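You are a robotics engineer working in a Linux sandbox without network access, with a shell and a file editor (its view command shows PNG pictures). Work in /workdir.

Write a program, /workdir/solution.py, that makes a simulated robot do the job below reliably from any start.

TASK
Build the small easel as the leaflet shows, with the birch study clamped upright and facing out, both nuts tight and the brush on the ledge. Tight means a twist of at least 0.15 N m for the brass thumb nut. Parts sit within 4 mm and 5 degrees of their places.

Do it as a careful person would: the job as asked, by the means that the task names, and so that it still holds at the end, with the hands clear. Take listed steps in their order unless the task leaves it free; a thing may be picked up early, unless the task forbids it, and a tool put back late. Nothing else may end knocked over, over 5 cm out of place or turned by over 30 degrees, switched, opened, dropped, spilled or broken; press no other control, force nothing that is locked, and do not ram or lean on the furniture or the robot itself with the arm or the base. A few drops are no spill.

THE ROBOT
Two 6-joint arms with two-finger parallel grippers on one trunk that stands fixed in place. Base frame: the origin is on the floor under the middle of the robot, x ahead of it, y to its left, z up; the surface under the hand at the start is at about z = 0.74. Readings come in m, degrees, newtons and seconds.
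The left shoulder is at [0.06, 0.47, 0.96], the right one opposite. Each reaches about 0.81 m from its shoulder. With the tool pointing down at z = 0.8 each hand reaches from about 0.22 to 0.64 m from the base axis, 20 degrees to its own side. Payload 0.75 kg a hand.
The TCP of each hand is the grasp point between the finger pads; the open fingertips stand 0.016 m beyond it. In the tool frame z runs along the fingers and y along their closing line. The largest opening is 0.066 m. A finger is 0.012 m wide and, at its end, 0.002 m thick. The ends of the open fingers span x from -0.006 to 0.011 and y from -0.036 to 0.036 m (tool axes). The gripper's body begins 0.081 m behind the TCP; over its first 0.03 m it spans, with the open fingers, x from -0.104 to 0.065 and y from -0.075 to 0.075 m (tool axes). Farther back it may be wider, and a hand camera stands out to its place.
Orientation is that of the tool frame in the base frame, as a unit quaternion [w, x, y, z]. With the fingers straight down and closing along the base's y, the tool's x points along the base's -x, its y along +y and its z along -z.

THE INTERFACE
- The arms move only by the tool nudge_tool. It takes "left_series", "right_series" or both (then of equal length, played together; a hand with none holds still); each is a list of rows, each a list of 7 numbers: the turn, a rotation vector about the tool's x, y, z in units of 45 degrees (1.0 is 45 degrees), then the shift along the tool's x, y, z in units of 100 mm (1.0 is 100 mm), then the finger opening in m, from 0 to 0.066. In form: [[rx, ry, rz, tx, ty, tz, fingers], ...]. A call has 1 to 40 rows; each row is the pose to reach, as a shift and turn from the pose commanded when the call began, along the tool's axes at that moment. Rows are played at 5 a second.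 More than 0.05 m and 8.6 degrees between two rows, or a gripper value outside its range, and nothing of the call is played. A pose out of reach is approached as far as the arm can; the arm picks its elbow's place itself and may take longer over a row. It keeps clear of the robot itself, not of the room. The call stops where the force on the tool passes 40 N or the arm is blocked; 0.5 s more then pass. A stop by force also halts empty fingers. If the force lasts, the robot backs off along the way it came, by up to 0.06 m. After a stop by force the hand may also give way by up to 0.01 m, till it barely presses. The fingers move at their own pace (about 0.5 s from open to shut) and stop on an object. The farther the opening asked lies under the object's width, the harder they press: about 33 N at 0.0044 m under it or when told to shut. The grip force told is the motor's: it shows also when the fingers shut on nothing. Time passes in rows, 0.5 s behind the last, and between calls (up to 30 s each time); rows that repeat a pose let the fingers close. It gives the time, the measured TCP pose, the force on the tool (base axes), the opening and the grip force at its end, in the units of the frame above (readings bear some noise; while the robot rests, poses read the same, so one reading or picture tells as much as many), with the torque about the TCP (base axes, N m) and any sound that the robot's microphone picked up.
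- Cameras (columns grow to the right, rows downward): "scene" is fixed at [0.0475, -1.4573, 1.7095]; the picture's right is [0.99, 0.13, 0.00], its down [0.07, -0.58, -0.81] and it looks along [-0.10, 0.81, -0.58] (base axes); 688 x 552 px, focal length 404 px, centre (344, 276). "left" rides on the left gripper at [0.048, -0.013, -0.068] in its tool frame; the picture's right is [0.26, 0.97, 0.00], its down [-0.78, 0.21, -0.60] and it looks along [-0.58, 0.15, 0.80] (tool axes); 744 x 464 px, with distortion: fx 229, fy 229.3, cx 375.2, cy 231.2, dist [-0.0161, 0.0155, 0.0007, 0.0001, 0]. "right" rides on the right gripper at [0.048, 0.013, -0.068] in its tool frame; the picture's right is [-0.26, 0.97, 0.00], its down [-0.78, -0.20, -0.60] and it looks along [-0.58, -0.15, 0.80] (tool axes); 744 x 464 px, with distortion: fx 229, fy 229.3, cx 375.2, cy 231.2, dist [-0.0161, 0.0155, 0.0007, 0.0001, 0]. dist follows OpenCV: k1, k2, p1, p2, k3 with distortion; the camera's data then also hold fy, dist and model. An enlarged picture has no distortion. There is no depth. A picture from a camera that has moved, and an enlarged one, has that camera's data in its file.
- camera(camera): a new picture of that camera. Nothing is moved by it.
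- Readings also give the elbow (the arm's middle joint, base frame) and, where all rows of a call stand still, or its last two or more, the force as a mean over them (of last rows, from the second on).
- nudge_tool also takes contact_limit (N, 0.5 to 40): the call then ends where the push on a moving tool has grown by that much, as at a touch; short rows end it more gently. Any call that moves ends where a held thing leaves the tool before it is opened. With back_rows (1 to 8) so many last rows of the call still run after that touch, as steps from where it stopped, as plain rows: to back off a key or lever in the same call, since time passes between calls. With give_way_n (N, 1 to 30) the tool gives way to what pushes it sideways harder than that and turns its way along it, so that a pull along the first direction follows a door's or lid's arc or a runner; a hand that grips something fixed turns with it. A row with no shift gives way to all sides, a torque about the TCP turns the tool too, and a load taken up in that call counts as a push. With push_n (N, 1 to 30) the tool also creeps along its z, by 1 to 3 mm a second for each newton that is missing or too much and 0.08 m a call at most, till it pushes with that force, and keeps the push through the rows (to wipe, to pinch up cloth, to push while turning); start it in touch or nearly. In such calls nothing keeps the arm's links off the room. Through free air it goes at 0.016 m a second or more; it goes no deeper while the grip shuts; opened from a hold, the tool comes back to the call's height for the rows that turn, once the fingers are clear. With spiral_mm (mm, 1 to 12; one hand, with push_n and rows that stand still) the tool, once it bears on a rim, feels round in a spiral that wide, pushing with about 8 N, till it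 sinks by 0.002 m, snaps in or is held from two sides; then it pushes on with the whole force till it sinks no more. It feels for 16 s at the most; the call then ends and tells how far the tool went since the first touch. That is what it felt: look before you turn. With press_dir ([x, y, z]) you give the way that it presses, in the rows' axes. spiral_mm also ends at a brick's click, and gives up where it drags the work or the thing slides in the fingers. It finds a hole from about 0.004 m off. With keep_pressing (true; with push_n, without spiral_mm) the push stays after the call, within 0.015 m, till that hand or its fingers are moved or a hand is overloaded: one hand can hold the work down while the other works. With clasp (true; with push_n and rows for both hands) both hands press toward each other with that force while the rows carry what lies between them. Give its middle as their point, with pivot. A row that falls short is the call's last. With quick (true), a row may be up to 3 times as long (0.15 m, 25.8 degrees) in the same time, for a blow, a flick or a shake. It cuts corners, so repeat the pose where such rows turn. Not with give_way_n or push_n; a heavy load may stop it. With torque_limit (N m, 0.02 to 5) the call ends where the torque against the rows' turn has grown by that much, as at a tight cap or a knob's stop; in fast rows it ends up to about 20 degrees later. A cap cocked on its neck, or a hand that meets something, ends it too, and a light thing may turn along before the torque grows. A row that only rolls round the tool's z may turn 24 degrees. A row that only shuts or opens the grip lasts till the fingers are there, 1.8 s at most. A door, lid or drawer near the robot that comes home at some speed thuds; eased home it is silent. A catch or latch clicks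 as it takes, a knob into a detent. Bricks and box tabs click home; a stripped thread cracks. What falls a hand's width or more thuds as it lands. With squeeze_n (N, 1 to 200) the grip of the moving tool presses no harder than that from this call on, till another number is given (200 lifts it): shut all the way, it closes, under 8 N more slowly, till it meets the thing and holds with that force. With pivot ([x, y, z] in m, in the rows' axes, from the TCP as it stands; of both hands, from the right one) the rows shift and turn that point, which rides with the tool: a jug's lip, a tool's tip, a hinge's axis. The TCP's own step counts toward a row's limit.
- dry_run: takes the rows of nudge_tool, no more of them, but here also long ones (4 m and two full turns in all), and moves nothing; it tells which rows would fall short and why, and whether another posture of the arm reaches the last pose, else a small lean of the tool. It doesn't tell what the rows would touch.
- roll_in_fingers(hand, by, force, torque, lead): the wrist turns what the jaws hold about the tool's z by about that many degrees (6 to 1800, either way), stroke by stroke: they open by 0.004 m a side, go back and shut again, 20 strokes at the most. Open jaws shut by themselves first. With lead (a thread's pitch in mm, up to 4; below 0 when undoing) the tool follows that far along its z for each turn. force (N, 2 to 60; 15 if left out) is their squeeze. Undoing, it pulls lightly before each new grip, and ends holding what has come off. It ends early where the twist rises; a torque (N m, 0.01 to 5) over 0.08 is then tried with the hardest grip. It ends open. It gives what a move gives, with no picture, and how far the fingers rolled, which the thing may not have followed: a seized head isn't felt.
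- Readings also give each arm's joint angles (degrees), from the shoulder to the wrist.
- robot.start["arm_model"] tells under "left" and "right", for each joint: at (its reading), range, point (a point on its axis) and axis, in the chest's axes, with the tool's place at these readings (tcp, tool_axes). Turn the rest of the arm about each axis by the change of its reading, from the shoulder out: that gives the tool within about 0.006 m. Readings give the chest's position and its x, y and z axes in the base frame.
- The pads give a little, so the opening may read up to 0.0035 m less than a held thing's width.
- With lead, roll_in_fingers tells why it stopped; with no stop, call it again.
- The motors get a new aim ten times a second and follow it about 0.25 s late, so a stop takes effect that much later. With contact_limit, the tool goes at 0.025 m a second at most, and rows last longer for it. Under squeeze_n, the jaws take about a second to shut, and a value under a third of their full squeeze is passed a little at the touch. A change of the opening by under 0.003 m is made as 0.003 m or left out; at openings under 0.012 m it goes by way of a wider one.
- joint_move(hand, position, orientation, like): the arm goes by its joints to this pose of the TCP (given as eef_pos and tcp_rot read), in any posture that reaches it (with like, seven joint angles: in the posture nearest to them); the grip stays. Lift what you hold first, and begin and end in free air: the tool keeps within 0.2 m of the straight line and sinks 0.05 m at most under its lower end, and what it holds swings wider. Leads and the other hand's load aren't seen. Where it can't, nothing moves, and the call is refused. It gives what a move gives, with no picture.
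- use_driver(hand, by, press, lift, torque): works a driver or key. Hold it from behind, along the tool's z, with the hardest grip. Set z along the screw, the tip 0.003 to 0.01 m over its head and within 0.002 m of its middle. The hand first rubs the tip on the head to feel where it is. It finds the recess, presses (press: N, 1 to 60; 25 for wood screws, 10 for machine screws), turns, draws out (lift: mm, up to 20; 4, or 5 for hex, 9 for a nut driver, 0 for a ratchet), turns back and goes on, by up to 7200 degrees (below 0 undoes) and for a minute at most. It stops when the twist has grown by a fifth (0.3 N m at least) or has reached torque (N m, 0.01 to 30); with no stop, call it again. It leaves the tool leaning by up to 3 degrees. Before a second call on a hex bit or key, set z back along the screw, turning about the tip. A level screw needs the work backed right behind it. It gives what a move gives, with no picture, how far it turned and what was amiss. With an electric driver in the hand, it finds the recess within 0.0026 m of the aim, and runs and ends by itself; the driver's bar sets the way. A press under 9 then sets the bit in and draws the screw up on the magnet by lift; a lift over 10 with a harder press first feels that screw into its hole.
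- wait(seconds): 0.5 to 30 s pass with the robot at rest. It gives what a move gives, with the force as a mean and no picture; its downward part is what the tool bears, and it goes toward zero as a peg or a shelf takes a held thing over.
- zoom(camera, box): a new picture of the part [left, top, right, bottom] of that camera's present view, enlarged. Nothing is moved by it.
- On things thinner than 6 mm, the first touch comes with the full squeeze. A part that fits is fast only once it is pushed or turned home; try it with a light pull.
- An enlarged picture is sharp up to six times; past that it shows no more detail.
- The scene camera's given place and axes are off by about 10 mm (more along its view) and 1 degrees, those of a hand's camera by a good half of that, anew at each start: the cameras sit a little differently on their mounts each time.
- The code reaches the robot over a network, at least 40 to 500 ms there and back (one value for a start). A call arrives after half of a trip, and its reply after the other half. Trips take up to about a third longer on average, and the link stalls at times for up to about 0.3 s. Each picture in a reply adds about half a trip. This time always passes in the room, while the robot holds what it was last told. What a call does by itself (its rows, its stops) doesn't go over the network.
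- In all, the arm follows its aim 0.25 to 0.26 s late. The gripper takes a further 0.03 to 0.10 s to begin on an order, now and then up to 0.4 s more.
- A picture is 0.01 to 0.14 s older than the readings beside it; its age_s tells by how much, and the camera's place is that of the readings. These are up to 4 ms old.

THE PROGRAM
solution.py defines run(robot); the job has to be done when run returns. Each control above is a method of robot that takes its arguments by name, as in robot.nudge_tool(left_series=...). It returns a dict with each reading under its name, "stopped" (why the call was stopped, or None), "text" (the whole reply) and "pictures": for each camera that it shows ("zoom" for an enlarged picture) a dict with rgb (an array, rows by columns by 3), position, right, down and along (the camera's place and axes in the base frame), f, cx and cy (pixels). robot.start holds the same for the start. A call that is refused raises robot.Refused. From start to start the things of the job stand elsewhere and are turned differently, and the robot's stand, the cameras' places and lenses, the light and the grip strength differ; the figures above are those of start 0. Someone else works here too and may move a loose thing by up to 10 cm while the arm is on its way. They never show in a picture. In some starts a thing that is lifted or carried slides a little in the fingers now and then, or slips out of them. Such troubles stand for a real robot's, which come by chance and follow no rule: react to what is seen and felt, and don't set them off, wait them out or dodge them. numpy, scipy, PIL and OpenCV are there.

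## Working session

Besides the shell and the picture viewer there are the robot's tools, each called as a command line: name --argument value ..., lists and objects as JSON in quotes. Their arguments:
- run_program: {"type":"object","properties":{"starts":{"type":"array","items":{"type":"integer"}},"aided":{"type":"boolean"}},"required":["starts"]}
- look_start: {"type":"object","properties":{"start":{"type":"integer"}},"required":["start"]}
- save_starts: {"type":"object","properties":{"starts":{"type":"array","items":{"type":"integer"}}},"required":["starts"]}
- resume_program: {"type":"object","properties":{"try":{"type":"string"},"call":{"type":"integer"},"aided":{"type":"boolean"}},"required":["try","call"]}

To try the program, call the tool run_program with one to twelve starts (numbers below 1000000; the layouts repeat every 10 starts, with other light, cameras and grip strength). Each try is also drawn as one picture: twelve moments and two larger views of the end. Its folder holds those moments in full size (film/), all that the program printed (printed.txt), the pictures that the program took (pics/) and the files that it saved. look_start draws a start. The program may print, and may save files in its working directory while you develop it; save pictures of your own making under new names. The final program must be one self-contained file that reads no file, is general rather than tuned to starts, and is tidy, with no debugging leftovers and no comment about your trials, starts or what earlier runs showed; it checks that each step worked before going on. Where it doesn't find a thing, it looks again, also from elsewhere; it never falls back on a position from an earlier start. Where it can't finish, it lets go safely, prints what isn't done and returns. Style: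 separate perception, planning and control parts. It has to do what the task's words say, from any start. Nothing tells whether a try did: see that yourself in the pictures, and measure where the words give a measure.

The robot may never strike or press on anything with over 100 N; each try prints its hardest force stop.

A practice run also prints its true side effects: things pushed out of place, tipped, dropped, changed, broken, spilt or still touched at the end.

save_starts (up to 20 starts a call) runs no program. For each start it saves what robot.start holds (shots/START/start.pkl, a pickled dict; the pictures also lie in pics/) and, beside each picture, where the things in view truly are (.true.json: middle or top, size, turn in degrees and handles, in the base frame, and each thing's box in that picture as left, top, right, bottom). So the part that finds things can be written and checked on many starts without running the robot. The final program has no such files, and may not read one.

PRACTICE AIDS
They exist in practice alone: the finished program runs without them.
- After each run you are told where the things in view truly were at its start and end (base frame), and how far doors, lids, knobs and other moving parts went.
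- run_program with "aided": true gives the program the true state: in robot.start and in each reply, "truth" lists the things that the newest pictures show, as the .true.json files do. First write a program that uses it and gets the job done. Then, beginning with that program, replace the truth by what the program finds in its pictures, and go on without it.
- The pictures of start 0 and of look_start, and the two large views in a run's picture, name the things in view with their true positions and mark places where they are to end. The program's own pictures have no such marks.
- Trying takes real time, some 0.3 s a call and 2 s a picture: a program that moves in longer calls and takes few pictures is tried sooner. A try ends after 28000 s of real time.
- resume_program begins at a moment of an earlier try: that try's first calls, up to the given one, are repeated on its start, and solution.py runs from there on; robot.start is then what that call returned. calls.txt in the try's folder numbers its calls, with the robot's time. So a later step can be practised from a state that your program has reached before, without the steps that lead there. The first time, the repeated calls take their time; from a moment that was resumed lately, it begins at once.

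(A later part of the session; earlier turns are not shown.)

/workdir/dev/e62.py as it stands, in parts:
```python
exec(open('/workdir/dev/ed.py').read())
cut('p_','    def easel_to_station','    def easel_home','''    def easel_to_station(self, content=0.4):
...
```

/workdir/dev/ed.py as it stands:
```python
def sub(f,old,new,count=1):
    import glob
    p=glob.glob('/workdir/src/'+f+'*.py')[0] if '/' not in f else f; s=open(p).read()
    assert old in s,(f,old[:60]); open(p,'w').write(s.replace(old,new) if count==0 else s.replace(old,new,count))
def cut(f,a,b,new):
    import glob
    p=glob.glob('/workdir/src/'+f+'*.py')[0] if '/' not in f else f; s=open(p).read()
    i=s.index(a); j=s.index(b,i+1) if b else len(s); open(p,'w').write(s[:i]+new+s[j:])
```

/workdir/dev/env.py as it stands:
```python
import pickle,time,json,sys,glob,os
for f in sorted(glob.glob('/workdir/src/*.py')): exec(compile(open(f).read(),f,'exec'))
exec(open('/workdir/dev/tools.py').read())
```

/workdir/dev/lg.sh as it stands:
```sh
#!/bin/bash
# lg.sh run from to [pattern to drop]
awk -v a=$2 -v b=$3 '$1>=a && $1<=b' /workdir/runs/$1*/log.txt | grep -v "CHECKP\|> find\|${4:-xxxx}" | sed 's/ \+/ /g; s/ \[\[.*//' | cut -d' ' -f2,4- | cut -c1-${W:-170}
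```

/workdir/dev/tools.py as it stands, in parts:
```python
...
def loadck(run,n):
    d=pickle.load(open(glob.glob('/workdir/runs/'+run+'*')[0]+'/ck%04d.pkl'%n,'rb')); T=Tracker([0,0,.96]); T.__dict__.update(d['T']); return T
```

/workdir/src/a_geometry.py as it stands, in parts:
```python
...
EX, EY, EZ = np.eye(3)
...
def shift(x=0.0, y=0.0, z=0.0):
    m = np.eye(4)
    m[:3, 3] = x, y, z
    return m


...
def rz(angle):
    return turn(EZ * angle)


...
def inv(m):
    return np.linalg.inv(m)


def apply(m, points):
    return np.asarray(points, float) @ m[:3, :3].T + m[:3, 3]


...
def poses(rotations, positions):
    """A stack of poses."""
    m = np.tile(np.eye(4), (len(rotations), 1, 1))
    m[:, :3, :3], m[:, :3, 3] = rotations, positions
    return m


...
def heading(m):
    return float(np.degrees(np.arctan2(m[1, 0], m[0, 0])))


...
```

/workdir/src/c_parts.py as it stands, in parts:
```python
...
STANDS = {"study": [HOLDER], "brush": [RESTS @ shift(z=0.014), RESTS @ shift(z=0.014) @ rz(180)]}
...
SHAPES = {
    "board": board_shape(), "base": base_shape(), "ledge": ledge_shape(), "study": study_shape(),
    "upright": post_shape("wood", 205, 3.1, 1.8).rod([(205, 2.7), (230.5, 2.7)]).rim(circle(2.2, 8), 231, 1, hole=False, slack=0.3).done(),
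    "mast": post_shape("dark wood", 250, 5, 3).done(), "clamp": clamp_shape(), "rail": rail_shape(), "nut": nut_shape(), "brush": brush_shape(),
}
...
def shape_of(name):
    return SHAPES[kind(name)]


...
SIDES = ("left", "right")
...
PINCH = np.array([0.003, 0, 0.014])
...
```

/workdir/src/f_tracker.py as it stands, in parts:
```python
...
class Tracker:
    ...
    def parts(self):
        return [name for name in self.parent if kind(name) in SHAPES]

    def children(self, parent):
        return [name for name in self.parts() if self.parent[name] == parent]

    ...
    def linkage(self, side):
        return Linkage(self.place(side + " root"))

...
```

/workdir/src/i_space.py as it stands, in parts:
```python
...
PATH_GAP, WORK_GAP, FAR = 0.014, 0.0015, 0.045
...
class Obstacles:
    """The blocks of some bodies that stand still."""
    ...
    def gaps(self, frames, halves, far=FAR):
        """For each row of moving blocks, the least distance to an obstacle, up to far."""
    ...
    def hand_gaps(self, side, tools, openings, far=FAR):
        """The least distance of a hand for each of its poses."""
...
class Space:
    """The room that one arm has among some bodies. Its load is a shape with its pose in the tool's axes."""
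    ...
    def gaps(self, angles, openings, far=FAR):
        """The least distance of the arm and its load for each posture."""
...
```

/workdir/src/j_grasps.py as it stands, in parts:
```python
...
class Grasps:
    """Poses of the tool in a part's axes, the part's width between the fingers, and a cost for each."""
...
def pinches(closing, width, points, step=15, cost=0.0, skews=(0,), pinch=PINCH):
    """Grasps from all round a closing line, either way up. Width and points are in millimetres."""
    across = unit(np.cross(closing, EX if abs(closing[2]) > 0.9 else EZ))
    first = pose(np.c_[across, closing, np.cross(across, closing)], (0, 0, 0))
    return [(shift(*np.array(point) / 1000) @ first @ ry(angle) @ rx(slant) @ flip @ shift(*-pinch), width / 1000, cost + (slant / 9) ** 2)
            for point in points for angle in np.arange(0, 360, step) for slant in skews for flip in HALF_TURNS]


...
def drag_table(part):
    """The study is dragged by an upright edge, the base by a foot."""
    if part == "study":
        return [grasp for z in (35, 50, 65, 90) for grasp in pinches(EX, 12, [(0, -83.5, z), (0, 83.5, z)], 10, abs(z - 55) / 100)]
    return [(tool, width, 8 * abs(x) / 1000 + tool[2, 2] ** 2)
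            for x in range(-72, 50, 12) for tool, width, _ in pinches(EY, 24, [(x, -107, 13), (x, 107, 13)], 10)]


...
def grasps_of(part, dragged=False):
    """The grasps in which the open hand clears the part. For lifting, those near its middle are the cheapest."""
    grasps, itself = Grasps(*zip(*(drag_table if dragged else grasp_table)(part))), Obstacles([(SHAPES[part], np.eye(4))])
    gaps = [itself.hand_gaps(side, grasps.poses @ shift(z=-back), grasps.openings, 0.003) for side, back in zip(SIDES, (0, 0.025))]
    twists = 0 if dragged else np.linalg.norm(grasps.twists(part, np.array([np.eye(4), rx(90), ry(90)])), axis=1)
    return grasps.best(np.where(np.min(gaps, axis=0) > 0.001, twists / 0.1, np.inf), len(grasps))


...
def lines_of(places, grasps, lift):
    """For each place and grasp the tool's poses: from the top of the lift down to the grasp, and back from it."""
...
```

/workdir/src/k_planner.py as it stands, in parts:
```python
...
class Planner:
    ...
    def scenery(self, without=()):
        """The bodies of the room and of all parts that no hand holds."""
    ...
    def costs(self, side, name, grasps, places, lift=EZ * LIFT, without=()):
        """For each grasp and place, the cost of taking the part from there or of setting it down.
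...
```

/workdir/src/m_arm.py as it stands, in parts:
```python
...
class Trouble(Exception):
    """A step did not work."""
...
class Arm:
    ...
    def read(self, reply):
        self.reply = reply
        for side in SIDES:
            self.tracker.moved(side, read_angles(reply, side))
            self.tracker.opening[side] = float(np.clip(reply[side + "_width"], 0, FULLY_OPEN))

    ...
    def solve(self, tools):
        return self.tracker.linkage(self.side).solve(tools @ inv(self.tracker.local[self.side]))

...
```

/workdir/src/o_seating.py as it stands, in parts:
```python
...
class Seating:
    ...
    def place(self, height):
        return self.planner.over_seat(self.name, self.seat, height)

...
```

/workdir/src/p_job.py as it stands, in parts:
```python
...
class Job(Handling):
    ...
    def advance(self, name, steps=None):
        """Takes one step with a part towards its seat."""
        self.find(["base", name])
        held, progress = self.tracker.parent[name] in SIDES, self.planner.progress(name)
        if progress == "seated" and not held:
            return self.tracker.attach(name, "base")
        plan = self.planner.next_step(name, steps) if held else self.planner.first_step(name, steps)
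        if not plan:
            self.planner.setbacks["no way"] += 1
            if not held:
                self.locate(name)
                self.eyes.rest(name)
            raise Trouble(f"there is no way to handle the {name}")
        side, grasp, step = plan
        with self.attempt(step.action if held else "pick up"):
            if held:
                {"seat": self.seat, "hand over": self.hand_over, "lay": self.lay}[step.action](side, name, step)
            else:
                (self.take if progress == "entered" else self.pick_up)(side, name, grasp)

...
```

run_program --starts '[60,61,62,63,64,65,66,67,68,69]'

```text
start 60: the program ran to its end; ended at 1602 s after 852 calls; force stops 0; side effects: none; picture: runs/033_start60/film.png
truly, at the start (base frame, m): easel upright middle [0.475, 0.051, 0.759], turned -92.0 degrees; easel upright middle [0.485, 0.109, 0.759], turned -88.0 degrees; easel mast middle [0.465, 0.157, 0.759], turned -89.0 degrees; easel ledge middle [0.463, -0.33, 0.761], turned -179.0 degrees; birch study middle [0.625, -0.375, 0.813], turned -90.0 degrees; easel clamp block middle [0.565, -0.442, 0.763], turned 113.0 degrees; easel head rail middle [0.46, 0.212, 0.758], turned -1.0 degrees; sable brush middle [0.345, -0.12, 0.765], turned -112.0 degrees; brass thumb nut middle [0.629, 0.217, 0.759], turned -128.0 degrees; brass thumb nut middle [0.621, 0.068, 0.759], turned -179.0 degrees; easel base middle [0.507, -0.12, 0.774], turned -90.0 degrees; easel work board middle [0.49, -0.12, 0.759], turned -90.0 degrees; folded painting t-shirt middle [0.47, 0.415, 0.771], turned -89.0 degrees; folded painting t-shirt middle [0.48, 0.419, 0.75], turned -91.0 degrees
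truly, at the end (base frame, m): easel upright middle [0.5, -0.05, 0.878], turned -89.0 degrees; easel upright middle [0.502, -0.188, 0.878], turned 91.0 degrees; easel mast middle [0.503, -0.119, 0.887], turned 91.0 degrees; easel ledge middle [0.472, -0.12, 0.807], turned -89.0 degrees; birch study middle [0.485, -0.12, 0.872], turned -89.0 degrees; easel clamp block middle [0.514, -0.12, 0.934], turned 91.0 degrees; easel head rail middle [0.522, -0.119, 0.972], turned 90.0 degrees; sable brush middle [0.457, -0.118, 0.819], turned 1.0 degrees; brass thumb nut middle [0.526, -0.188, 0.987], turned -37.0 degrees; brass thumb nut middle [0.524, -0.05, 0.987], turned 162.0 degrees; folded painting t-shirt middle [0.47, 0.415, 0.771], turned -89.0 degrees; folded painting t-shirt middle [0.48, 0.419, 0.75], turned -91.0 degrees
calls 852 clock 1601.6 real 2125 cpu 81

start 61: the program ran to its end; ended at 1830 s after 1044 calls; force stops 0; side effects: none; picture: runs/033_start61/film.png
truly, at the start (base frame, m): easel upright middle [0.425, 0.101, 0.759], turned -92.0 degrees; easel upright middle [0.435, 0.159, 0.759], turned -88.0 degrees; easel mast middle [0.415, 0.207, 0.759], turned -89.0 degrees; easel ledge middle [0.444, -0.265, 0.761], turned -177.0 degrees; birch study middle [0.575, -0.325, 0.813], turned -90.0 degrees; easel clamp block middle [0.432, -0.358, 0.763], turned 95.0 degrees; easel head rail middle [0.376, 0.279, 0.758], turned -6.0 degrees; sable brush middle [0.295, -0.07, 0.765], turned -110.0 degrees; brass thumb nut middle [0.625, 0.13, 0.752], turned -89.0 degrees; easel base middle [0.457, -0.07, 0.774], turned -90.0 degrees; easel work board middle [0.44, -0.07, 0.759], turned -90.0 degrees; folded painting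 t-shirt middle [0.42, 0.465, 0.771], turned -89.0 degrees; folded painting t-shirt middle [0.43, 0.469, 0.75], turned -91.0 degrees
truly, at the end (base frame, m): easel upright middle [0.45, -0.001, 0.878], turned -91.0 degrees; easel upright middle [0.447, -0.14, 0.878], turned -91.0 degrees; easel mast middle [0.451, -0.071, 0.887], turned -91.0 degrees; easel ledge middle [0.419, -0.07, 0.807], turned -91.0 degrees; birch study middle [0.432, -0.07, 0.872], turned -91.0 degrees; easel clamp block middle [0.461, -0.071, 0.934], turned 89.0 degrees; easel head rail middle [0.47, -0.072, 0.972], turned -92.0 degrees; sable brush middle [0.404, -0.07, 0.819], turned 179.0 degrees; brass thumb nut middle [0.474, -0.002, 0.987], turned 86.0 degrees; brass thumb nut middle [0.471, -0.14, 0.987], turned 57.0 degrees; folded painting t-shirt middle [0.42, 0.465, 0.771], turned -89.0 degrees; folded painting t-shirt middle [0.43, 0.469, 0.75], turned -91.0 degrees; blue ringed brush middle [0.62, -0.512, 0.761], turned -90.0 degrees; red ringed brush middle [0.62, -0.544, 0.761], turned -90.0 degrees
Trying again: the left arm was stopped on its way
Trying again: the right arm was stopped on its way
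Trying again: the mast does not go down
calls 1044 clock 1829.6 real 2532 cpu 112

start 62: the program ran to its end; ended at 1792 s after 911 calls; force stops 0; side effects: none; picture: runs/033_start62/film.png
truly, at the start (base frame, m): easel upright middle [0.475, 0.101, 0.759], turned -92.0 degrees; easel upright middle [0.485, 0.159, 0.759], turned -88.0 degrees; easel mast middle [0.465, 0.207, 0.759], turned -89.0 degrees; easel ledge middle [0.352, -0.338, 0.761], turned -102.0 degrees; birch study middle [0.625, -0.325, 0.813], turned -90.0 degrees; easel clamp block middle [0.493, -0.419, 0.763], turned -13.0 degrees; easel head rail middle [0.46, 0.262, 0.758], turned -1.0 degrees; sable brush middle [0.345, -0.07, 0.765], turned -94.0 degrees; brass thumb nut middle [0.372, 0.046, 0.759], turned -84.0 degrees; brass thumb nut middle [0.673, 0.243, 0.752], turned 85.0 degrees; easel base middle [0.507, -0.07, 0.774], turned -90.0 degrees; easel work board middle [0.49, -0.07, 0.759], turned -90.0 degrees; folded painting t-shirt middle [0.47, 0.465, 0.771], turned -89.0 degrees; folded painting t-shirt middle [0.48, 0.469, 0.75], turned -91.0 degrees
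truly, at the end (base frame, m): easel upright middle [0.498, -0.002, 0.878], turned -91.0 degrees; easel upright middle [0.496, -0.141, 0.878], turned 89.0 degrees; easel mast middle [0.5, -0.072, 0.887], turned 89.0 degrees; easel ledge middle [0.468, -0.071, 0.807], turned -91.0 degrees; birch study middle [0.481, -0.072, 0.872], turned -91.0 degrees; easel clamp block middle [0.51, -0.072, 0.934], turned 89.0 degrees; easel head rail middle [0.519, -0.072, 0.972], turned 89.0 degrees; sable brush middle [0.453, -0.072, 0.819], turned -1.0 degrees; brass thumb nut middle [0.522, -0.003, 0.987], turned -122.0 degrees; brass thumb nut middle [0.519, -0.141, 0.987], turned 115.0 degrees; folded painting t-shirt middle [0.47, 0.465, 0.771], turned -89.0 degrees; folded painting t-shirt middle [0.48, 0.469, 0.75], turned -91.0 degrees
calls 911 clock 1791.7 real 2423 cpu 104

start 63: the program ran to its end; ended at 1715 s after 871 calls; force stops 0; side effects: none; picture: runs/033_start63/film.png
truly, at the start (base frame, m): easel upright middle [0.475, 0.151, 0.759], turned -92.0 degrees; easel upright middle [0.485, 0.209, 0.759], turned -88.0 degrees; easel mast middle [0.465, 0.257, 0.759], turned -89.0 degrees; easel ledge middle [0.407, -0.23, 0.761], turned -21.0 degrees; birch study middle [0.625, -0.275, 0.813], turned -90.0 degrees; easel clamp block middle [0.384, -0.393, 0.759], turned -35.0 degrees; easel head rail middle [0.46, 0.312, 0.758], turned -1.0 degrees; sable brush middle [0.345, -0.02, 0.765], turned -107.0 degrees; brass thumb nut middle [0.656, 0.227, 0.759], turned -164.0 degrees; brass thumb nut middle [0.655, 0.118, 0.759], turned 71.0 degrees; easel base middle [0.507, -0.02, 0.774], turned -90.0 degrees; easel work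 board middle [0.49, -0.02, 0.759], turned -90.0 degrees; folded painting t-shirt middle [0.47, 0.515, 0.771], turned -89.0 degrees; folded painting t-shirt middle [0.48, 0.519, 0.75], turned -91.0 degrees
truly, at the end (base frame, m): easel upright middle [0.496, 0.05, 0.878], turned -90.0 degrees; easel upright middle [0.497, -0.089, 0.878], turned -90.0 degrees; easel mast middle [0.499, -0.02, 0.887], turned 90.0 degrees; easel ledge middle [0.467, -0.02, 0.807], turned -90.0 degrees; birch study middle [0.48, -0.018, 0.871], turned -89.0 degrees; easel clamp block middle [0.509, -0.02, 0.934], turned 90.0 degrees; easel head rail middle [0.518, -0.02, 0.972], turned 90.0 degrees; sable brush middle [0.452, -0.02, 0.819], turned 0.0 degrees; brass thumb nut middle [0.521, -0.089, 0.987], turned -129.0 degrees; brass thumb nut middle [0.52, 0.05, 0.987], turned 121.0 degrees; folded painting t-shirt middle [0.47, 0.515, 0.771], turned -89.0 degrees; folded painting t-shirt middle [0.48, 0.519, 0.75], turned -91.0 degrees
Trying again: there is no way to drag the base
Trying again: the nut 1 did not come up
calls 871 clock 1714.5 real 2361 cpu 93

start 64: the program ran to its end; ended at 1756 s after 864 calls; force stops 0; side effects: ez base was pushed out of place; picture: runs/033_start64/film.png
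truly, at the start (base frame, m): easel upright middle [0.475, 0.151, 0.759], turned -92.0 degrees; easel upright middle [0.485, 0.209, 0.759], turned -88.0 degrees; easel mast middle [0.465, 0.257, 0.759], turned -89.0 degrees; easel ledge middle [0.337, -0.31, 0.761], turned -93.0 degrees; birch study middle [0.625, -0.275, 0.813], turned -90.0 degrees; easel clamp block middle [0.572, -0.311, 0.763], turned 15.0 degrees; easel head rail middle [0.443, 0.327, 0.758], turned 178.0 degrees; sable brush middle [0.345, -0.02, 0.765], turned -106.0 degrees; brass thumb nut middle [0.634, 0.204, 0.759], turned -67.0 degrees; brass thumb nut middle [0.661, 0.132, 0.759], turned 148.0 degrees; easel base middle [0.507, -0.02, 0.774], turned -90.0 degrees; easel work board middle [0.49, -0.02, 0.759], turned -90.0 degrees; folded painting t-shirt middle [0.47, 0.515, 0.771], turned -89.0 degrees; folded painting t-shirt middle [0.48, 0.519, 0.75], turned -91.0 degrees
truly, at the end (base frame, m): easel upright middle [0.403, -0.315, 0.878], turned 92.0 degrees; easel upright middle [0.398, -0.175, 0.878], turned -88.0 degrees; easel mast middle [0.403, -0.244, 0.887], turned -88.0 degrees; easel ledge middle [0.372, -0.246, 0.807], turned -88.0 degrees; birch study middle [0.385, -0.245, 0.872], turned -88.0 degrees; easel clamp block middle [0.413, -0.243, 0.934], turned 92.0 degrees; easel head rail middle [0.423, -0.243, 0.972], turned -88.0 degrees; sable brush middle [0.357, -0.247, 0.819], turned 2.0 degrees; brass thumb nut middle [0.422, -0.175, 0.987], turned -127.0 degrees; brass thumb nut middle [0.427, -0.314, 0.987], turned -65.0 degrees; folded painting t-shirt middle [0.47, 0.515, 0.771], turned -89.0 degrees; easel base middle [0.408, -0.245, 0.774], turned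 -88.0 degrees; folded painting t-shirt middle [0.48, 0.519, 0.75], turned -91.0 degrees
Trying again: there is no way to drag the base
Trying again: there is no way to drag the base
Trying again: there is no way to drag the base
Trying again: there is no way to drag the base
Trying again: there is no way to drag the base
Trying again: there is no way to drag the base
Trying again: there is no way to drag the base
Trying again: there is no way to drag the base
Not done: the easel is not back in its place
calls 864 clock 1756.1 real 2325 cpu 91

start 65: the program ran to its end; ended at 1560 s after 921 calls; force stops 0; side effects: none; picture: runs/033_start65/film.png
truly, at the start (base frame, m): easel upright middle [0.425, 0.051, 0.759], turned -92.0 degrees; easel upright middle [0.435, 0.109, 0.759], turned -88.0 degrees; easel mast middle [0.415, 0.157, 0.759], turned -89.0 degrees; easel ledge middle [0.405, -0.334, 0.761], turned 1.0 degrees; birch study middle [0.575, -0.375, 0.813], turned -90.0 degrees; easel clamp block middle [0.339, -0.421, 0.763], turned 13.0 degrees; easel head rail middle [0.476, 0.202, 0.758], turned 178.0 degrees; sable brush middle [0.295, -0.12, 0.765], turned -104.0 degrees; brass thumb nut middle [0.582, 0.014, 0.759], turned 165.0 degrees; brass thumb nut middle [0.325, 0.214, 0.759], turned 86.0 degrees; easel base middle [0.457, -0.12, 0.774], turned -90.0 degrees; easel work board middle [0.44, -0.12, 0.759], turned -90.0 degrees
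truly, at the end (base frame, m): easel upright middle [0.447, -0.191, 0.878], turned 89.0 degrees; easel upright middle [0.449, -0.052, 0.878], turned -91.0 degrees; easel mast middle [0.45, -0.121, 0.887], turned 89.0 degrees; easel ledge middle [0.419, -0.121, 0.807], turned -91.0 degrees; birch study middle [0.432, -0.122, 0.871], turned -91.0 degrees; easel clamp block middle [0.461, -0.121, 0.934], turned 89.0 degrees; easel head rail middle [0.469, -0.122, 0.972], turned -91.0 degrees; sable brush middle [0.404, -0.121, 0.819], turned 179.0 degrees; brass thumb nut middle [0.473, -0.053, 0.987], turned 139.0 degrees; brass thumb nut middle [0.471, -0.19, 0.987], turned -36.0 degrees; folded painting t-shirt middle [0.42, 0.415, 0.771], turned -89.0 degrees; folded painting t-shirt middle [0.43, 0.419, 0.75], turned -91.0 degrees; easel base middle [0.455, -0.122, 0.774], turned -91.0 degrees
Trying again: the left arm has no free way
Trying again: the clamp did not come up
Trying again: the rail did not come up
Trying again: the nut 2 did not come up
calls 921 clock 1559.9 real 2116 cpu 100

start 66: the program ran to its end; ended at 1701 s after 978 calls; force stops 0; side effects: none; picture: runs/033_start66/film.png
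truly, at the start (base frame, m): easel upright middle [0.525, 0.151, 0.759], turned -92.0 degrees; easel upright middle [0.535, 0.209, 0.759], turned -88.0 degrees; easel mast middle [0.515, 0.257, 0.759], turned -89.0 degrees; easel ledge middle [0.523, -0.238, 0.761], turned 158.0 degrees; birch study middle [0.675, -0.275, 0.813], turned -90.0 degrees; easel clamp block middle [0.443, -0.383, 0.759], turned -15.0 degrees; easel head rail middle [0.569, 0.347, 0.758], turned 177.0 degrees; sable brush middle [0.395, -0.02, 0.765], turned -105.0 degrees; brass thumb nut middle [0.697, 0.331, 0.759], turned -173.0 degrees; brass thumb nut middle [0.416, 0.34, 0.759], turned 169.0 degrees; easel base middle [0.557, -0.02, 0.774], turned -90.0 degrees; easel work board middle [0.54, -0.02, 0.759], turned -90.0 degrees
truly, at the end (base frame, m): easel upright middle [0.547, -0.091, 0.878], turned -91.0 degrees; easel upright middle [0.549, 0.047, 0.878], turned -91.0 degrees; easel mast middle [0.55, -0.022, 0.887], turned -91.0 degrees; easel ledge middle [0.518, -0.022, 0.807], turned -91.0 degrees; birch study middle [0.531, -0.022, 0.872], turned -90.0 degrees; easel clamp block middle [0.561, -0.023, 0.934], turned 89.0 degrees; easel head rail middle [0.57, -0.023, 0.972], turned -90.0 degrees; sable brush middle [0.504, -0.021, 0.819], turned 179.0 degrees; brass thumb nut middle [0.571, -0.091, 0.987], turned -72.0 degrees; brass thumb nut middle [0.572, 0.047, 0.987], turned -16.0 degrees; folded painting t-shirt middle [0.52, 0.515, 0.771], turned -89.0 degrees; folded painting t-shirt middle [0.53, 0.519, 0.75], turned -91.0 degrees
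Trying again: the mast did not come up
Trying again: the nut 1 did not come up
calls 978 clock 1701.5 real 2325 cpu 117

start 67: the program ran to its end; ended at 1891 s after 912 calls; force stops 0; side effects: none; picture: runs/033_start67/film.png
truly, at the start (base frame, m): easel upright middle [0.425, 0.101, 0.759], turned -92.0 degrees; easel upright middle [0.435, 0.159, 0.759], turned -88.0 degrees; easel mast middle [0.415, 0.207, 0.759], turned -89.0 degrees; easel ledge middle [0.405, -0.284, 0.761], turned 1.0 degrees; birch study middle [0.575, -0.325, 0.813], turned -90.0 degrees; easel clamp block middle [0.347, -0.451, 0.761], turned 67.0 degrees; easel head rail middle [0.41, 0.262, 0.758], turned -1.0 degrees; sable brush middle [0.295, -0.07, 0.765], turned -107.0 degrees; brass thumb nut middle [0.607, 0.179, 0.759], turned 5.0 degrees; brass thumb nut middle [0.627, -0.097, 0.752], turned -88.0 degrees; easel base middle [0.457, -0.07, 0.774], turned -90.0 degrees; easel work board middle [0.44, -0.07, 0.759], turned -90.0 degrees; folded painting t-shirt middle [0.42, 0.465, 0.771], turned -89.0 degrees; folded painting t-shirt middle [0.43, 0.469, 0.75], turned -91.0 degrees
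truly, at the end (base frame, m): easel upright middle [0.45, -0.001, 0.878], turned -91.0 degrees; easel upright middle [0.447, -0.14, 0.878], turned 89.0 degrees; easel mast middle [0.451, -0.071, 0.887], turned 89.0 degrees; easel ledge middle [0.419, -0.07, 0.807], turned -91.0 degrees; birch study middle [0.432, -0.071, 0.872], turned -91.0 degrees; easel clamp block middle [0.461, -0.072, 0.934], turned -91.0 degrees; easel head rail middle [0.47, -0.072, 0.972], turned -91.0 degrees; sable brush middle [0.404, -0.071, 0.819], turned -1.0 degrees; brass thumb nut middle [0.473, -0.001, 0.987], turned -22.0 degrees; brass thumb nut middle [0.471, -0.14, 0.987], turned -19.0 degrees; folded painting t-shirt middle [0.42, 0.465, 0.771], turned -89.0 degrees; folded painting t-shirt middle [0.43, 0.469, 0.75], turned -91.0 degrees; blue ringed brush middle [0.62, -0.512, 0.761], turned -90.0 degrees; red ringed brush middle [0.62, -0.544, 0.761], turned -90.0 degrees
calls 912 clock 1890.8 real 2434 cpu 92

start 68: the program ran to its end; ended at 1878 s after 989 calls; force stops 0; side effects: none; picture: runs/033_start68/film.png
truly, at the start (base frame, m): easel upright middle [0.475, 0.151, 0.759], turned -92.0 degrees; easel upright middle [0.485, 0.209, 0.759], turned -88.0 degrees; easel mast middle [0.465, 0.257, 0.759], turned -89.0 degrees; easel ledge middle [0.405, -0.228, 0.761], turned -17.0 degrees; birch study middle [0.625, -0.275, 0.813], turned -90.0 degrees; easel clamp block middle [0.519, -0.344, 0.763], turned 127.0 degrees; easel head rail middle [0.45, 0.332, 0.758], turned -162.0 degrees; sable brush middle [0.345, -0.02, 0.765], turned -107.0 degrees; brass thumb nut middle [0.659, 0.143, 0.759], turned 126.0 degrees;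 brass thumb nut middle [0.569, 0.324, 0.759], turned -157.0 degrees; easel base middle [0.508, -0.02, 0.774], turned -90.0 degrees; easel work board middle [0.49, -0.02, 0.759], turned -90.0 degrees; folded painting t-shirt middle [0.47, 0.516, 0.771], turned -89.0 degrees; folded painting t-shirt middle [0.48, 0.52, 0.75], turned -91.0 degrees
truly, at the end (base frame, m): easel upright middle [0.501, 0.049, 0.878], turned -90.0 degrees; easel upright middle [0.501, -0.089, 0.878], turned -90.0 degrees; easel mast middle [0.503, -0.02, 0.887], turned -90.0 degrees; easel ledge middle [0.471, -0.02, 0.807], turned -90.0 degrees; birch study middle [0.483, -0.02, 0.872], turned -90.0 degrees; easel clamp block middle [0.513, -0.021, 0.934], turned 90.0 degrees; easel head rail middle [0.522, -0.02, 0.972], turned -90.0 degrees; sable brush middle [0.456, -0.019, 0.819], turned 0.0 degrees; brass thumb nut middle [0.524, -0.089, 0.987], turned 105.0 degrees; brass thumb nut middle [0.524, 0.049, 0.987], turned -160.0 degrees; folded painting t-shirt middle [0.47, 0.516, 0.771], turned -89.0 degrees; folded painting t-shirt middle [0.48, 0.52, 0.75], turned -91.0 degrees
Trying again: the right arm has no free way
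Trying again: the right arm has no free way
Trying again: the right arm has no free way
Trying again: the right arm has no free way
Trying again: the right arm has no free way
Trying again: there is no way to handle the brush
calls 989 clock 1878.3 real 2459 cpu 98

start 69: the program ran to its end; ended at 1548 s after 849 calls; force stops 0; side effects: none; picture: runs/033_start69/film.png
truly, at the start (base frame, m): easel upright middle [0.425, 0.101, 0.759], turned -92.0 degrees; easel upright middle [0.435, 0.159, 0.759], turned -88.0 degrees; easel mast middle [0.415, 0.207, 0.759], turned -89.0 degrees; easel ledge middle [0.412, -0.246, 0.761], turned -7.0 degrees; birch study middle [0.575, -0.325, 0.813], turned -90.0 degrees; easel clamp block middle [0.311, -0.389, 0.763], turned 147.0 degrees; easel head rail middle [0.41, 0.262, 0.758], turned -1.0 degrees; sable brush middle [0.295, -0.07, 0.765], turned -110.0 degrees; brass thumb nut middle [0.609, 0.08, 0.759], turned 64.0 degrees; brass thumb nut middle [0.582, -0.095, 0.759], turned 54.0 degrees; easel base middle [0.458, -0.07, 0.774], turned -90.0 degrees; easel work board middle [0.44, -0.07, 0.759], turned -90.0 degrees; folded painting t-shirt middle [0.42, 0.465, 0.771], turned -89.0 degrees; folded painting t-shirt middle [0.43, 0.47, 0.75], turned -91.0 degrees
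truly, at the end (base frame, m): easel upright middle [0.449, -0.141, 0.878], turned 89.0 degrees; easel upright middle [0.451, -0.001, 0.878], turned -91.0 degrees; easel mast middle [0.452, -0.071, 0.887], turned -91.0 degrees; easel ledge middle [0.421, -0.071, 0.807], turned -91.0 degrees; birch study middle [0.434, -0.068, 0.871], turned -91.0 degrees; easel clamp block middle [0.463, -0.072, 0.934], turned -91.0 degrees; easel head rail middle [0.471, -0.073, 0.972], turned 89.0 degrees; sable brush middle [0.406, -0.07, 0.819], turned -1.0 degrees; brass thumb nut middle [0.475, -0.001, 0.987], turned 15.0 degrees; brass thumb nut middle [0.473, -0.141, 0.987], turned -116.0 degrees; folded painting t-shirt middle [0.42, 0.465, 0.771], turned -89.0 degrees; folded painting t-shirt middle [0.43, 0.47, 0.75], turned -91.0 degrees
Trying again: the base is out of sight
calls 849 clock 1547.6 real 2114 cpu 91
```

```bash
cd /workdir; cp -r src backup/src_9; grep -H "TROUBLE" runs/033_start6*/log.txt | sed 's/runs.033_start//; s/.log.txt//; s/ \+/ /g' | cut -c1-100; cat dev/t42.py
```

```text
61: 90 147 TROUBLE the left arm was stopped on its way
61: 224 339 TROUBLE the right arm was stopped on its way
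61: 369 550 TROUBLE the mast does not go down
63: 420 676 TROUBLE there is no way to drag the base
63: 450 743 TROUBLE the nut 1 did not come up
64: 788 1635 TROUBLE there is no way to drag the base
64: 790 1635 TROUBLE there is no way to drag the base
64: 792 1635 TROUBLE there is no way to drag the base
64: 794 1635 TROUBLE there is no way to drag the base
64: 796 1635 TROUBLE there is no way to drag the base
64: 798 1635 TROUBLE there is no way to drag the base
64: 800 1635 TROUBLE there is no way to drag the base
64: 802 1635 TROUBLE there is no way to drag the base
64: 802 1635 TROUBLE the easel is not back in its place
65: 143 199 TROUBLE the left arm has no free way
65: 348 480 TROUBLE the clamp did not come up
65: 406 570 TROUBLE the rail did not come up
65: 665 1091 TROUBLE the nut 2 did not come up
66: 190 275 TROUBLE the mast did not come up
66: 484 670 TROUBLE the nut 1 did not come up
68: 319 511 TROUBLE the right arm has no free way
68: 322 514 TROUBLE the right arm has no free way
68: 344 541 TROUBLE the right arm has no free way
68: 347 544 TROUBLE the right arm has no free way
68: 422 669 TROUBLE the right arm has no free way
68: 955 1823 TROUBLE there is no way to handle the brush
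69: 441 672 TROUBLE the base is out of sight
exec(open('/workdir/dev/env.py').read())
T=loadck(sys.argv[1],int(sys.argv[2])); P=Planner(T); name=sys.argv[3]
np.set_printoptions(precision=4); pl=T.place(name); print(pl.round(4),middle_of(name,pl)); print('board',T.place('board')[:3,3])
g=grasps_of(kind(name)); print(len(g))
for side in SIDES:
    t=time.time(); c=P.costs(side,name,g,[pl])[:,0]; print(side,np.isfinite(c).sum(),c.min(),time.time()-t)
    tools=pl@g.poses; q=T.linkage(side).solve(tools); ok=np.isfinite(q).all(axis=1); print(' reach',ok.sum())
    for b in P.scenery((name,)):
        sp=Space(T.linkage(side),side,[b]); gp=sp.gaps(q[ok],g.openings[ok],.01) if ok.any() else np.zeros(0); n=[k for k in T.parts() if shape_of(k) is b[0] and np.allclose(T.place(k),b[1])]
        if len(gp) and gp.min()<.002: print('  ',n,(gp>.002).sum(),gp.max().round(4))
t=time.time(); r=P.first_step(name); print(r and (r[0],r[2].action,r[2].cost),time.time()-t)
```

```bash
cd /workdir && awk '/STEP 15/{f=1} f' runs/033_start64/log.txt | grep -v CHECK | head -24 | sed 's/ \+/ /g' | cut -c1-150; ls runs/033_start64/ck0[78]*
```

```text
 788 1635 STEP 15
 788 1635 PLAN drag base 30 None [504. -20.1 751.1]
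 788 1635 TROUBLE there is no way to drag the base
 790 1635 see 790 right base 0.96/312
 790 1635 > find [base]
 790 1635 PLAN drag base 29 None [504. -20.1 751.1]
 790 1635 TROUBLE there is no way to drag the base
 792 1635 see 792 right base 0.96/312
 792 1635 > find [base]
 792 1635 PLAN drag base 28 None [504. -20.1 751.1]
 792 1635 TROUBLE there is no way to drag the base
 794 1635 see 794 right base 0.97/314
 794 1635 > find [base]
 794 1635 PLAN drag base 29 None [504. -20.1 751.1]
 794 1635 TROUBLE there is no way to drag the base
 796 1635 see 796 right base 0.97/313
 796 1635 > find [base]
 796 1635 PLAN drag base 29 None [504. -20.1 751.1]
 796 1635 TROUBLE there is no way to drag the base
 798 1635 see 798 right base 0.97/313
 798 1635 > find [base]
 798 1635 PLAN drag base 30 None [504. -20.1 751.1]
 798 1635 TROUBLE there is no way to drag the base
 800 1635 see 800 right base 0.97/313
runs/033_start64/ck0788.pkl
runs/033_start64/ck0790.pkl
runs/033_start64/ck0792.pkl
runs/033_start64/ck0794.pkl
runs/033_start64/ck0796.pkl
runs/033_start64/ck0798.pkl
runs/033_start64/ck0800.pkl
runs/033_start64/ck0802.pkl
runs/033_start64/ck0804.pkl
runs/033_start64/ck0806.pkl
runs/033_start64/ck0827.pkl
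runs/033_start64/ck0837.pkl
runs/033_start64/ck0861.pkl
runs/033_start64/ck0864.pkl
```

```bash
cd /workdir && cat > dev/t54.py <<'E'
exec(open('/workdir/dev/env.py').read())
np.set_printoptions(precision=1,suppress=True,linewidth=200)
T=loadck(sys.argv[1],int(sys.argv[2])); P=Planner(T); name='base'
pl=T.place(name); print('base',pl[:3,3]*1e3,heading(pl),'board',T.place('board')[:3,3]*1e3,'rel',(inv(T.place('board'))@pl)[:3,3]*1e3)
for n in T.children('room'): print(n,T.place(n)[:3,3]*1e3)
g=grasps_of(name,dragged=True); print(len(g))
for side in SIDES:
    c=P.costs(side,name,g,[pl],np.zeros(3))[:,0]; print(side,'feasible',np.isfinite(c).sum(),c.min())
    q=T.linkage(side).solve(lines_of(pl[None],g,np.zeros(3)))[:,0]; ok=np.isfinite(q).all(axis=(1,2)); print(' reach',np.isfinite(q[:,0]).all(axis=1).sum(),ok.sum())
    if not ok.any(): continue
    allg=np.min([Space(T.linkage(side),side,P.scenery((name,))).gaps(q[ok,k],g.openings[ok],.01) for k in range(q.shape[1])],axis=0)
    for i in np.argsort(-allg)[:6]:
        k=np.flatnonzero(ok)[i]; blk=[]
        for b in P.scenery((name,)):
            gp=Space(T.linkage(side),side,[b]).gaps(q[k],g.openings[k],.01).min(); n=[m for m in T.parts() if shape_of(m) is b[0] and np.allclose(T.place(m),b[1])]
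            if gp<.004: blk.append((n or 'env',round(gp*1e3,1)))
        print('  ',round(allg[i]*1e3,1),apply(g.poses[k],PINCH)*1e3,g.poses[k][:3,2],q[k,0],blk)
E
python dev/t54.py 033_start64 788; grep -h "PLAN drag base" runs/033_start6*/log.txt | grep -v None | cut -c12-140 | head -50
```

```text
base [ 404.5 -245.3  751.4] 2.1650421225070713 board [486.8 -20.  751. ] rel [ -82.5 -225.2    0.4]
base [ 404.5 -245.3  751.4]
board [486.8 -20.  751. ]
brush [341.  -20.6 765. ]
443
left feasible 0 inf
 reach 0 0
right feasible 0 inf
 reach 132 126
   0.2 [-72. 107.  13.] [ 0.5  0.  -0.9] [ 63.2  28.  117.3 -57.3  32.2 110. ] [('env', np.float64(0.2)), (['ledge'], np.float64(2.1))]
   -4.1 [   0. -107.   13.] [-0.8  0.  -0.6] [ 13.6  56.6  68.3   8.8 103.7   9.8] [(['board'], np.float64(-3.7)), (['rail'], np.float64(-4.1)), (['nut 2'], np.float64(0.8))]
   -4.7 [ -72. -107.   13.] [ 0.2  0.  -1. ] [  25.8   12.3  139.9  -14.1   18.5 -143.3] [(['ledge'], np.float64(-4.7))]
   -6.2 [  24. -107.   13.] [-0.5  0.  -0.9] [14.4 45.2 81.   5.8 82.6 10. ] [(['rail'], np.float64(-6.2)), (['nut 2'], np.float64(-4.6))]
   -6.4 [  12. -107.   13.] [-0.6  0.  -0.8] [13.9 50.8 74.4  7.3 93.4  9.7] [(['rail'], np.float64(-6.4)), (['nut 2'], np.float64(-1.5))]
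   -8.1 [-72. 107.  13.] [-0.2  0.  -1. ] [  47.6   34.9   95.8    7.8   56.2 -139.3] [(['study'], np.float64(-7.5)), (['upright 1'], np.float64(0.6)), (['clamp'], np.float64(2.7)), (['nut 1'], np.float64(0.2)), (['rail'], np.float64(-5.9)), (['ledge'], np.float64(-8.1))]
PLAN drag base 26 [right,pinch[-72. 107.  13.] z[ 0.6  0.  -0.8] y[0. 1. 0.],26] [ 453.2 -343.5  750.6]
PLAN drag base 27 [right,pinch[-72. 107.  13.] z[ 0.6  0.  -0.8] y[0. 1. 0.],27] [ 511.7 -115.   750.8]
PLAN drag base 22 [right,pinch[-72. 107.  13.] z[ 0.5  0.  -0.9] y[0. 1. 0.],22] [ 407.5 -271.7  750.7]
PLAN drag base 21 [right,pinch[-72. 107.  13.] z[ 0.5  0.  -0.9] y[0. 1. 0.],21] [450.4 -73.9 750.8]
PLAN drag base 29 [right,pinch[-72. 107.  13.] z[ 0.6  0.  -0.8] y[0. 1. 0.],29] [ 429.7 -290.5  750.6]
PLAN drag base 27 [right,pinch[-72. 107.  13.] z[ 0.5  0.  -0.9] y[0. 1. 0.],27] [510.7 -61.5 750.9]
PLAN drag base 31 [right,pinch[ -72. -107.   13.] z[ 0.6  0.  -0.8] y[0. 1. 0.],22] [ 407.6 -232.8  750.4]
PLAN drag base 9 [right,pinch[-72. 107.  13.] z[ 0.6  0.  -0.8] y[0. 1. 0.],7] [ 407.4 -232.8  750.4]
PLAN drag base 26 [right,pinch[-72. 107.  13.] z[ 0.3  0.  -0.9] y[ 0. -1.  0.],22] [503.1   3.6 750.9]
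PLAN drag base 4 [left,pinch[-72. 107.  13.] z[ 0.6  0.  -0.8] y[0. 1. 0.],4] [503.2   3.6 750.9]
PLAN drag base 28 [right,pinch[ -72. -107.   13.] z[ 0.6  0.  -0.8] y[0. 1. 0.],21] [ 408.7 -254.4  750.8]
PLAN drag base 8 [right,pinch[-72. 107.  13.] z[ 0.5  0.  -0.9] y[0. 1. 0.],8] [ 402.7 -248.5  750.8]
PLAN drag base 15 [right,pinch[  36. -107.   13.] z[-0.3  0.  -0.9] y[0. 1. 0.],15] [ 419.7 -273.2  751.1]
PLAN drag base 16 [right,pinch[-72. 107.  13.] z[ 0.5  0.  -0.9] y[0. 1. 0.],16] [ 456.5 -123.3  751.2]
PLAN drag base 1 [right,pinch[-72. 107.  13.] z[ 0.8  0.  -0.6] y[0. 1. 0.],1] [ 456.5 -123.1  751.2]
PLAN drag base 31 [right,pinch[ -60. -107.   13.] z[ 0.8  0.  -0.6] y[ 0. -1.  0.],24] [ 452.4 -267.9  750.4]
PLAN drag base 7 [right,pinch[-72. 107.  13.] z[ 0.6  0.  -0.8] y[0. 1. 0.],7] [ 452.3 -267.9  750.4]
PLAN drag base 2 [right,pinch[-72. 107.  13.] z[ 0.8  0.  -0.6] y[0. 1. 0.],2] [ 446.7 -267.8  750.2]
PLAN drag base 34 [right,pinch[-72. 107.  13.] z[ 0.6  0.  -0.8] y[0. 1. 0.],30] [561.8 -22.3 750.8]
PLAN drag base 5 [left,pinch[-60. 107.  13.] z[ 0.8  0.  -0.6] y[ 0. -1.  0.],5] [561.8 -22.5 750.8]
PLAN drag base 22 [right,pinch[-72. 107.  13.] z[ 0.5  0.  -0.9] y[0. 1. 0.],22] [ 407.7 -288.4  751. ]
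PLAN drag base 24 [right,pinch[-72. 107.  13.] z[ 0.5  0.  -0.9] y[0. 1. 0.],24] [454.2 -85.3 751. ]
PLAN drag base 30 [right,pinch[ -72. -107.   13.] z[ 0.6  0.  -0.8] y[0. 1. 0.],21] [ 407.2 -252.7  750.8]
PLAN drag base 9 [right,pinch[-72. 107.  13.] z[ 0.5  0.  -0.9] y[0. 1. 0.],9] [ 407.2 -252.7  750.9]
PLAN drag base 29 [right,pinch[-72. 107.  13.] z[ 0.5  0.  -0.9] y[0. 1. 0.],25] [501.7 -18.  751.1]
PLAN drag base 4 [left,pinch[-72. 107.  13.] z[ 0.8  0.  -0.6] y[0. 1. 0.],4] [501.7 -18.  751.1]
PLAN drag base 24 [right,pinch[-72. 107.  13.] z[ 0.5  0.  -0.9] y[0. 1. 0.],24] [ 422.4 -277.9  750.8]
PLAN drag base 20 [right,pinch[-72. 107.  13.] z[ 0.5  0.  -0.9] y[0. 1. 0.],20] [ 422.6 -277.9  750.8]
PLAN drag base 22 [right,pinch[-72. 107.  13.] z[ 0.5  0.  -0.9] y[0. 1. 0.],22] [465.9 -74.4 750.8]
```

```bash
cd /workdir && cat > dev/t55.py <<'E'
exec(open('/workdir/dev/env.py').read())
np.set_printoptions(precision=1,suppress=True,linewidth=200)
T=loadck('033_start64',788); P=Planner(T); name='base'
def table(xs,step,skews):
    g=Grasps(*zip(*[(tool,w,0) for x in xs for tool,w,_ in pinches(EY,24,[(x,-107,13),(x,107,13)],step,skews=skews)]))
    g=g[g.poses[:,2,2]<-.2]
    it=Obstacles([(SHAPES['base'],np.eye(4))]); ok=np.min([it.hand_gaps('right',g.poses@shift(z=-b),g.openings,.003) for b in (0,.025)],axis=0)>.001
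    return g[ok]
for label,g in (('old',table(range(-72,50,12),10,(0,))),('x84',table(range(-84,50,12),10,(0,))),('x84,5deg',table(range(-84,50,12),5,(0,))),('all x',table(range(-84,90,12),10,(0,)))):
    print(label,len(g))
    for y in (-.23,-.25,-.28,-.34):
        row=[]
        for x in (.39,.40,.41,.43,.46):
            best=[]
            for yaw in (-3,3):
                T.local['base']=shift(x,y,.751)@rz(yaw); T.local['board']=shift(x+.08,y+.225,.751); T.local['brush']=T.local['board']@STANDS['brush'][0]
                q=T.linkage('right').solve(lines_of(T.local['base'][None],g,np.zeros(3)))[:,0]; ok=np.isfinite(q).all(axis=(1,2))
                sp=Space(T.linkage('right'),'right',P.scenery((name,)))
                gp=np.min([sp.gaps(q[ok,k],g.openings[ok],.012) for k in range(q.shape[1])],axis=0)
                best.append('%4.1f/%d'%(gp.max()*1e3,(gp>WORK_GAP).sum()))
            row.append(' '.join(best))
        print('  y',y,' | '.join(row))
E
python dev/t55.py
```

```text
old 169
  y -0.23  4.8/2 -3.9/0 |  4.3/2 -4.5/0 |  3.8/2  2.1/1 |  3.8/5  2.1/2 |  7.5/8  7.5/9
  y -0.25  0.5/0 -4.7/0 |  2.1/1 -4.7/0 |  2.1/1  2.1/1 |  3.8/3  2.1/1 |  3.9/7  7.5/6
  y -0.28 -3.0/0 -4.7/0 |  2.1/1 -4.7/0 |  2.1/1  2.1/1 |  3.8/3  2.1/1 |  3.9/6  7.5/6
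  y -0.34 -3.5/0 -8.1/0 |  2.1/1 -5.3/0 |  2.1/1  2.1/1 |  3.8/3  2.1/1 |  3.9/5  7.5/5
x84 209
  y -0.23  6.9/4  6.9/2 |  6.9/4  6.9/2 |  6.9/5  6.9/3 |  6.9/8  8.2/5 |  9.3/16  9.3/16
  y -0.25  6.9/2  6.9/2 |  6.9/3  6.9/2 |  6.9/4  6.9/3 |  6.9/6  8.2/4 |  9.3/15  9.3/13
  y -0.28  1.6/2  6.9/2 |  6.9/3  6.9/2 |  6.9/4  6.9/3 |  6.9/6  8.2/4 |  7.0/12  9.3/12
  y -0.34  1.6/1  1.6/1 |  2.1/2  1.6/1 |  6.9/4  2.1/2 |  6.9/6  8.2/3 |  7.0/11  9.3/10
x84,5deg 426
  y -0.23  6.9/7  6.9/3 |  6.9/8  6.9/3 |  6.9/10  6.9/5 |  8.6/18  9.7/10 |  9.7/32  9.7/29
  y -0.25  6.9/3  6.9/3 |  6.9/5  6.9/3 |  6.9/6  6.9/5 |  8.6/14  9.7/9 |  9.7/30  9.7/25
  y -0.28  1.9/3  6.9/3 |  6.9/5  6.9/3 |  6.9/6  6.9/5 |  6.9/13  8.6/8 |  9.7/24  9.7/24
  y -0.34  1.9/2  1.6/1 |  4.0/3  1.6/1 |  6.9/5  3.1/3 |  6.9/11  8.6/6 |  7.3/21  9.7/19
all x 209
  y -0.23  6.9/4  6.9/2 |  6.9/4  6.9/2 |  6.9/5  6.9/3 |  6.9/8  8.2/5 |  9.3/16  9.3/16
  y -0.25  6.9/2  6.9/2 |  6.9/3  6.9/2 |  6.9/4  6.9/3 |  6.9/6  8.2/4 |  9.3/15  9.3/13
  y -0.28  1.6/2  6.9/2 |  6.9/3  6.9/2 |  6.9/4  6.9/3 |  6.9/6  8.2/4 |  7.0/12  9.3/12
  y -0.34  1.6/1  1.6/1 |  2.1/2  1.6/1 |  6.9/4  2.1/2 |  6.9/6  8.2/3 |  7.0/11  9.3/10
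```

```bash
cd /workdir && python - <<'E'
exec(open('/workdir/dev/ed.py').read())
sub('j_','range(-72, 50, 12)','range(-84, 50, 12)')
sub('p_','''        if not plan:
            raise Trouble(f"there is no way to drag the {name}")''','''        if not plan:
            self.planner.setbacks["no way"] += 1
            raise Trouble(f"there is no way to drag the {name}")''')
E
W=220 dev/lg.sh 033_start61 84 104 | head -34; echo ...; W=220 dev/lg.sh 033_start61 218 234 | head -26
```

```text
84 move left 20mm err [-0.6 1.3 -0. ] 0.2deg F [-4.1 3.2 2.9] w 36.2
85 grip left 0.0 -> 23.4 33.6
86 move left 55mm err [ 0.3 -1. -1.2] 0.3deg F [ 0.8 0. -2.4] w 23.4
87 see 87 left nut 2 0.83/90
87 PLAN nut 2 [left,pinch[ 1. -0.7 12.1] z[ 0.6 -0.3 -0.7] y[-0.5 -0.9 -0. ],lay 0.8] [-25. 52. 75. -61. 39. -82.]
87 > lay left nut 2 lay 0.8
88 ! nudge_tool stopped in row 22 (left hand): the held thing left the tool; the commanded pose is now the measured one
88 > resume
90 move left 45mm STOPPED err [ 4.4 26. -16.7] 16.2deg F [-2.4 0.3 -0.6] w 0.0
90 TROUBLE the left arm was stopped on its way
91 > let_go left
93 grip left 8.0 -> 7.9 0.1
94 move left 50mm contact err [ 0.1 1.3 -0.1] 0.2deg F [ 5.4 -2.4 -1.7] w 7.9
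95 see 95 left base 0.62/368
96 grip left 66.0 -> 65.9 0.1
97 move left 263mm err [ 1. -0.6 2.2] 0.3deg F [ 2.8 -2.3 -0.2] w 65.9
99 see 98 left base 0.87/300 board 0.93/193 study 0.79/30 ledge 0.79/286 mast 1.00/130 upright 1 0.88/111 upright 2 0.99/112 rail 0.89/92 clamp 0.72/17 brush 0.88/27
99 see 99 left nut 2 0.86/108
99 PLAN nut 2 [left,pinch[1. 0.6 7.8] z[-0.1 -0.1 -1. ] y[ 0.5 -0.9 -0. ],lay 0.9] [-26. 37. 93. 4. 43. -19.]
99 > reach_for left nut 2 pinch[1. 0.6 7.8] z[-0.1 -0.1 -1. ] y[ 0.5 -0.9 -0. ]
100 grip left 37.2 -> 36.9 0.1
102 move left 273mm err [-0.7 1.6 -2.7] 0.2deg F [ 0.4 -0.4 1.3] w 36.9
102 grip left 37.2 -> 36.9 0.0
103 see 103 left nut 2 0.85/110
104 move left 29mm err [-0.5 -0.7 -0.7] 0.3deg F [-3.3 2.7 1.8] w 36.9
...
218 move right 19mm err [-0.7 0.1 -0.7] 0.4deg F [-3.3 -1.4 1. ] w 65.9
219 grip right 0.0 -> 57.4 33.0
220 move right 55mm err [-2. -0.6 -2. ] 0.3deg F [ 0. 0.2 -4.5] w 57.4
221 see 221 right base 0.88/366 ledge 0.87/591
221 PLAN ledge [right,pinch[-13.9 -0.6 6.5] z[ 0. 0.1 -1. ] y[ 1. -0. 0.],hand over 2.0] [36. 0. 94. 50. 40. 58.]
221 > hand_over right ledge hand over 2.0
222 ! nudge_tool stopped in row 5 (right hand): the held thing left the tool; the commanded pose is now the measured one
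222 > resume
224 move right 368mm STOPPED err [ -1. -172.2 -274.8] 131.1deg F [ 1.2 0.9 -0.5] w 0.0
224 TROUBLE the right arm was stopped on its way
225 > let_go right
227 grip right 8.0 -> 7.9 0.1
228 move right 50mm contact err [-1.1 0.2 0.1] 0.2deg F [ 0.5 -0.3 -2.6] w 7.9
229 see 229 left base 0.82/581
230 grip left 66.0 -> 65.9 0.2
231 grip right 66.0 -> 65.9 0.2
232 move right 198mm err [-0.6 0.9 0.2] 0.1deg F [-1.4 -2.8 -1. ] w 65.9
233 see 233 right base 0.89/300 board 0.89/199 study 0.91/222 mast 1.00/160 rail 0.95/157 nut 1 0.67/13 nut 2 0.82/29
234 move right 111mm err [-0.9 0.4 -1.1] 0.2deg F [4.4 5. 1.9] w 65.9
```

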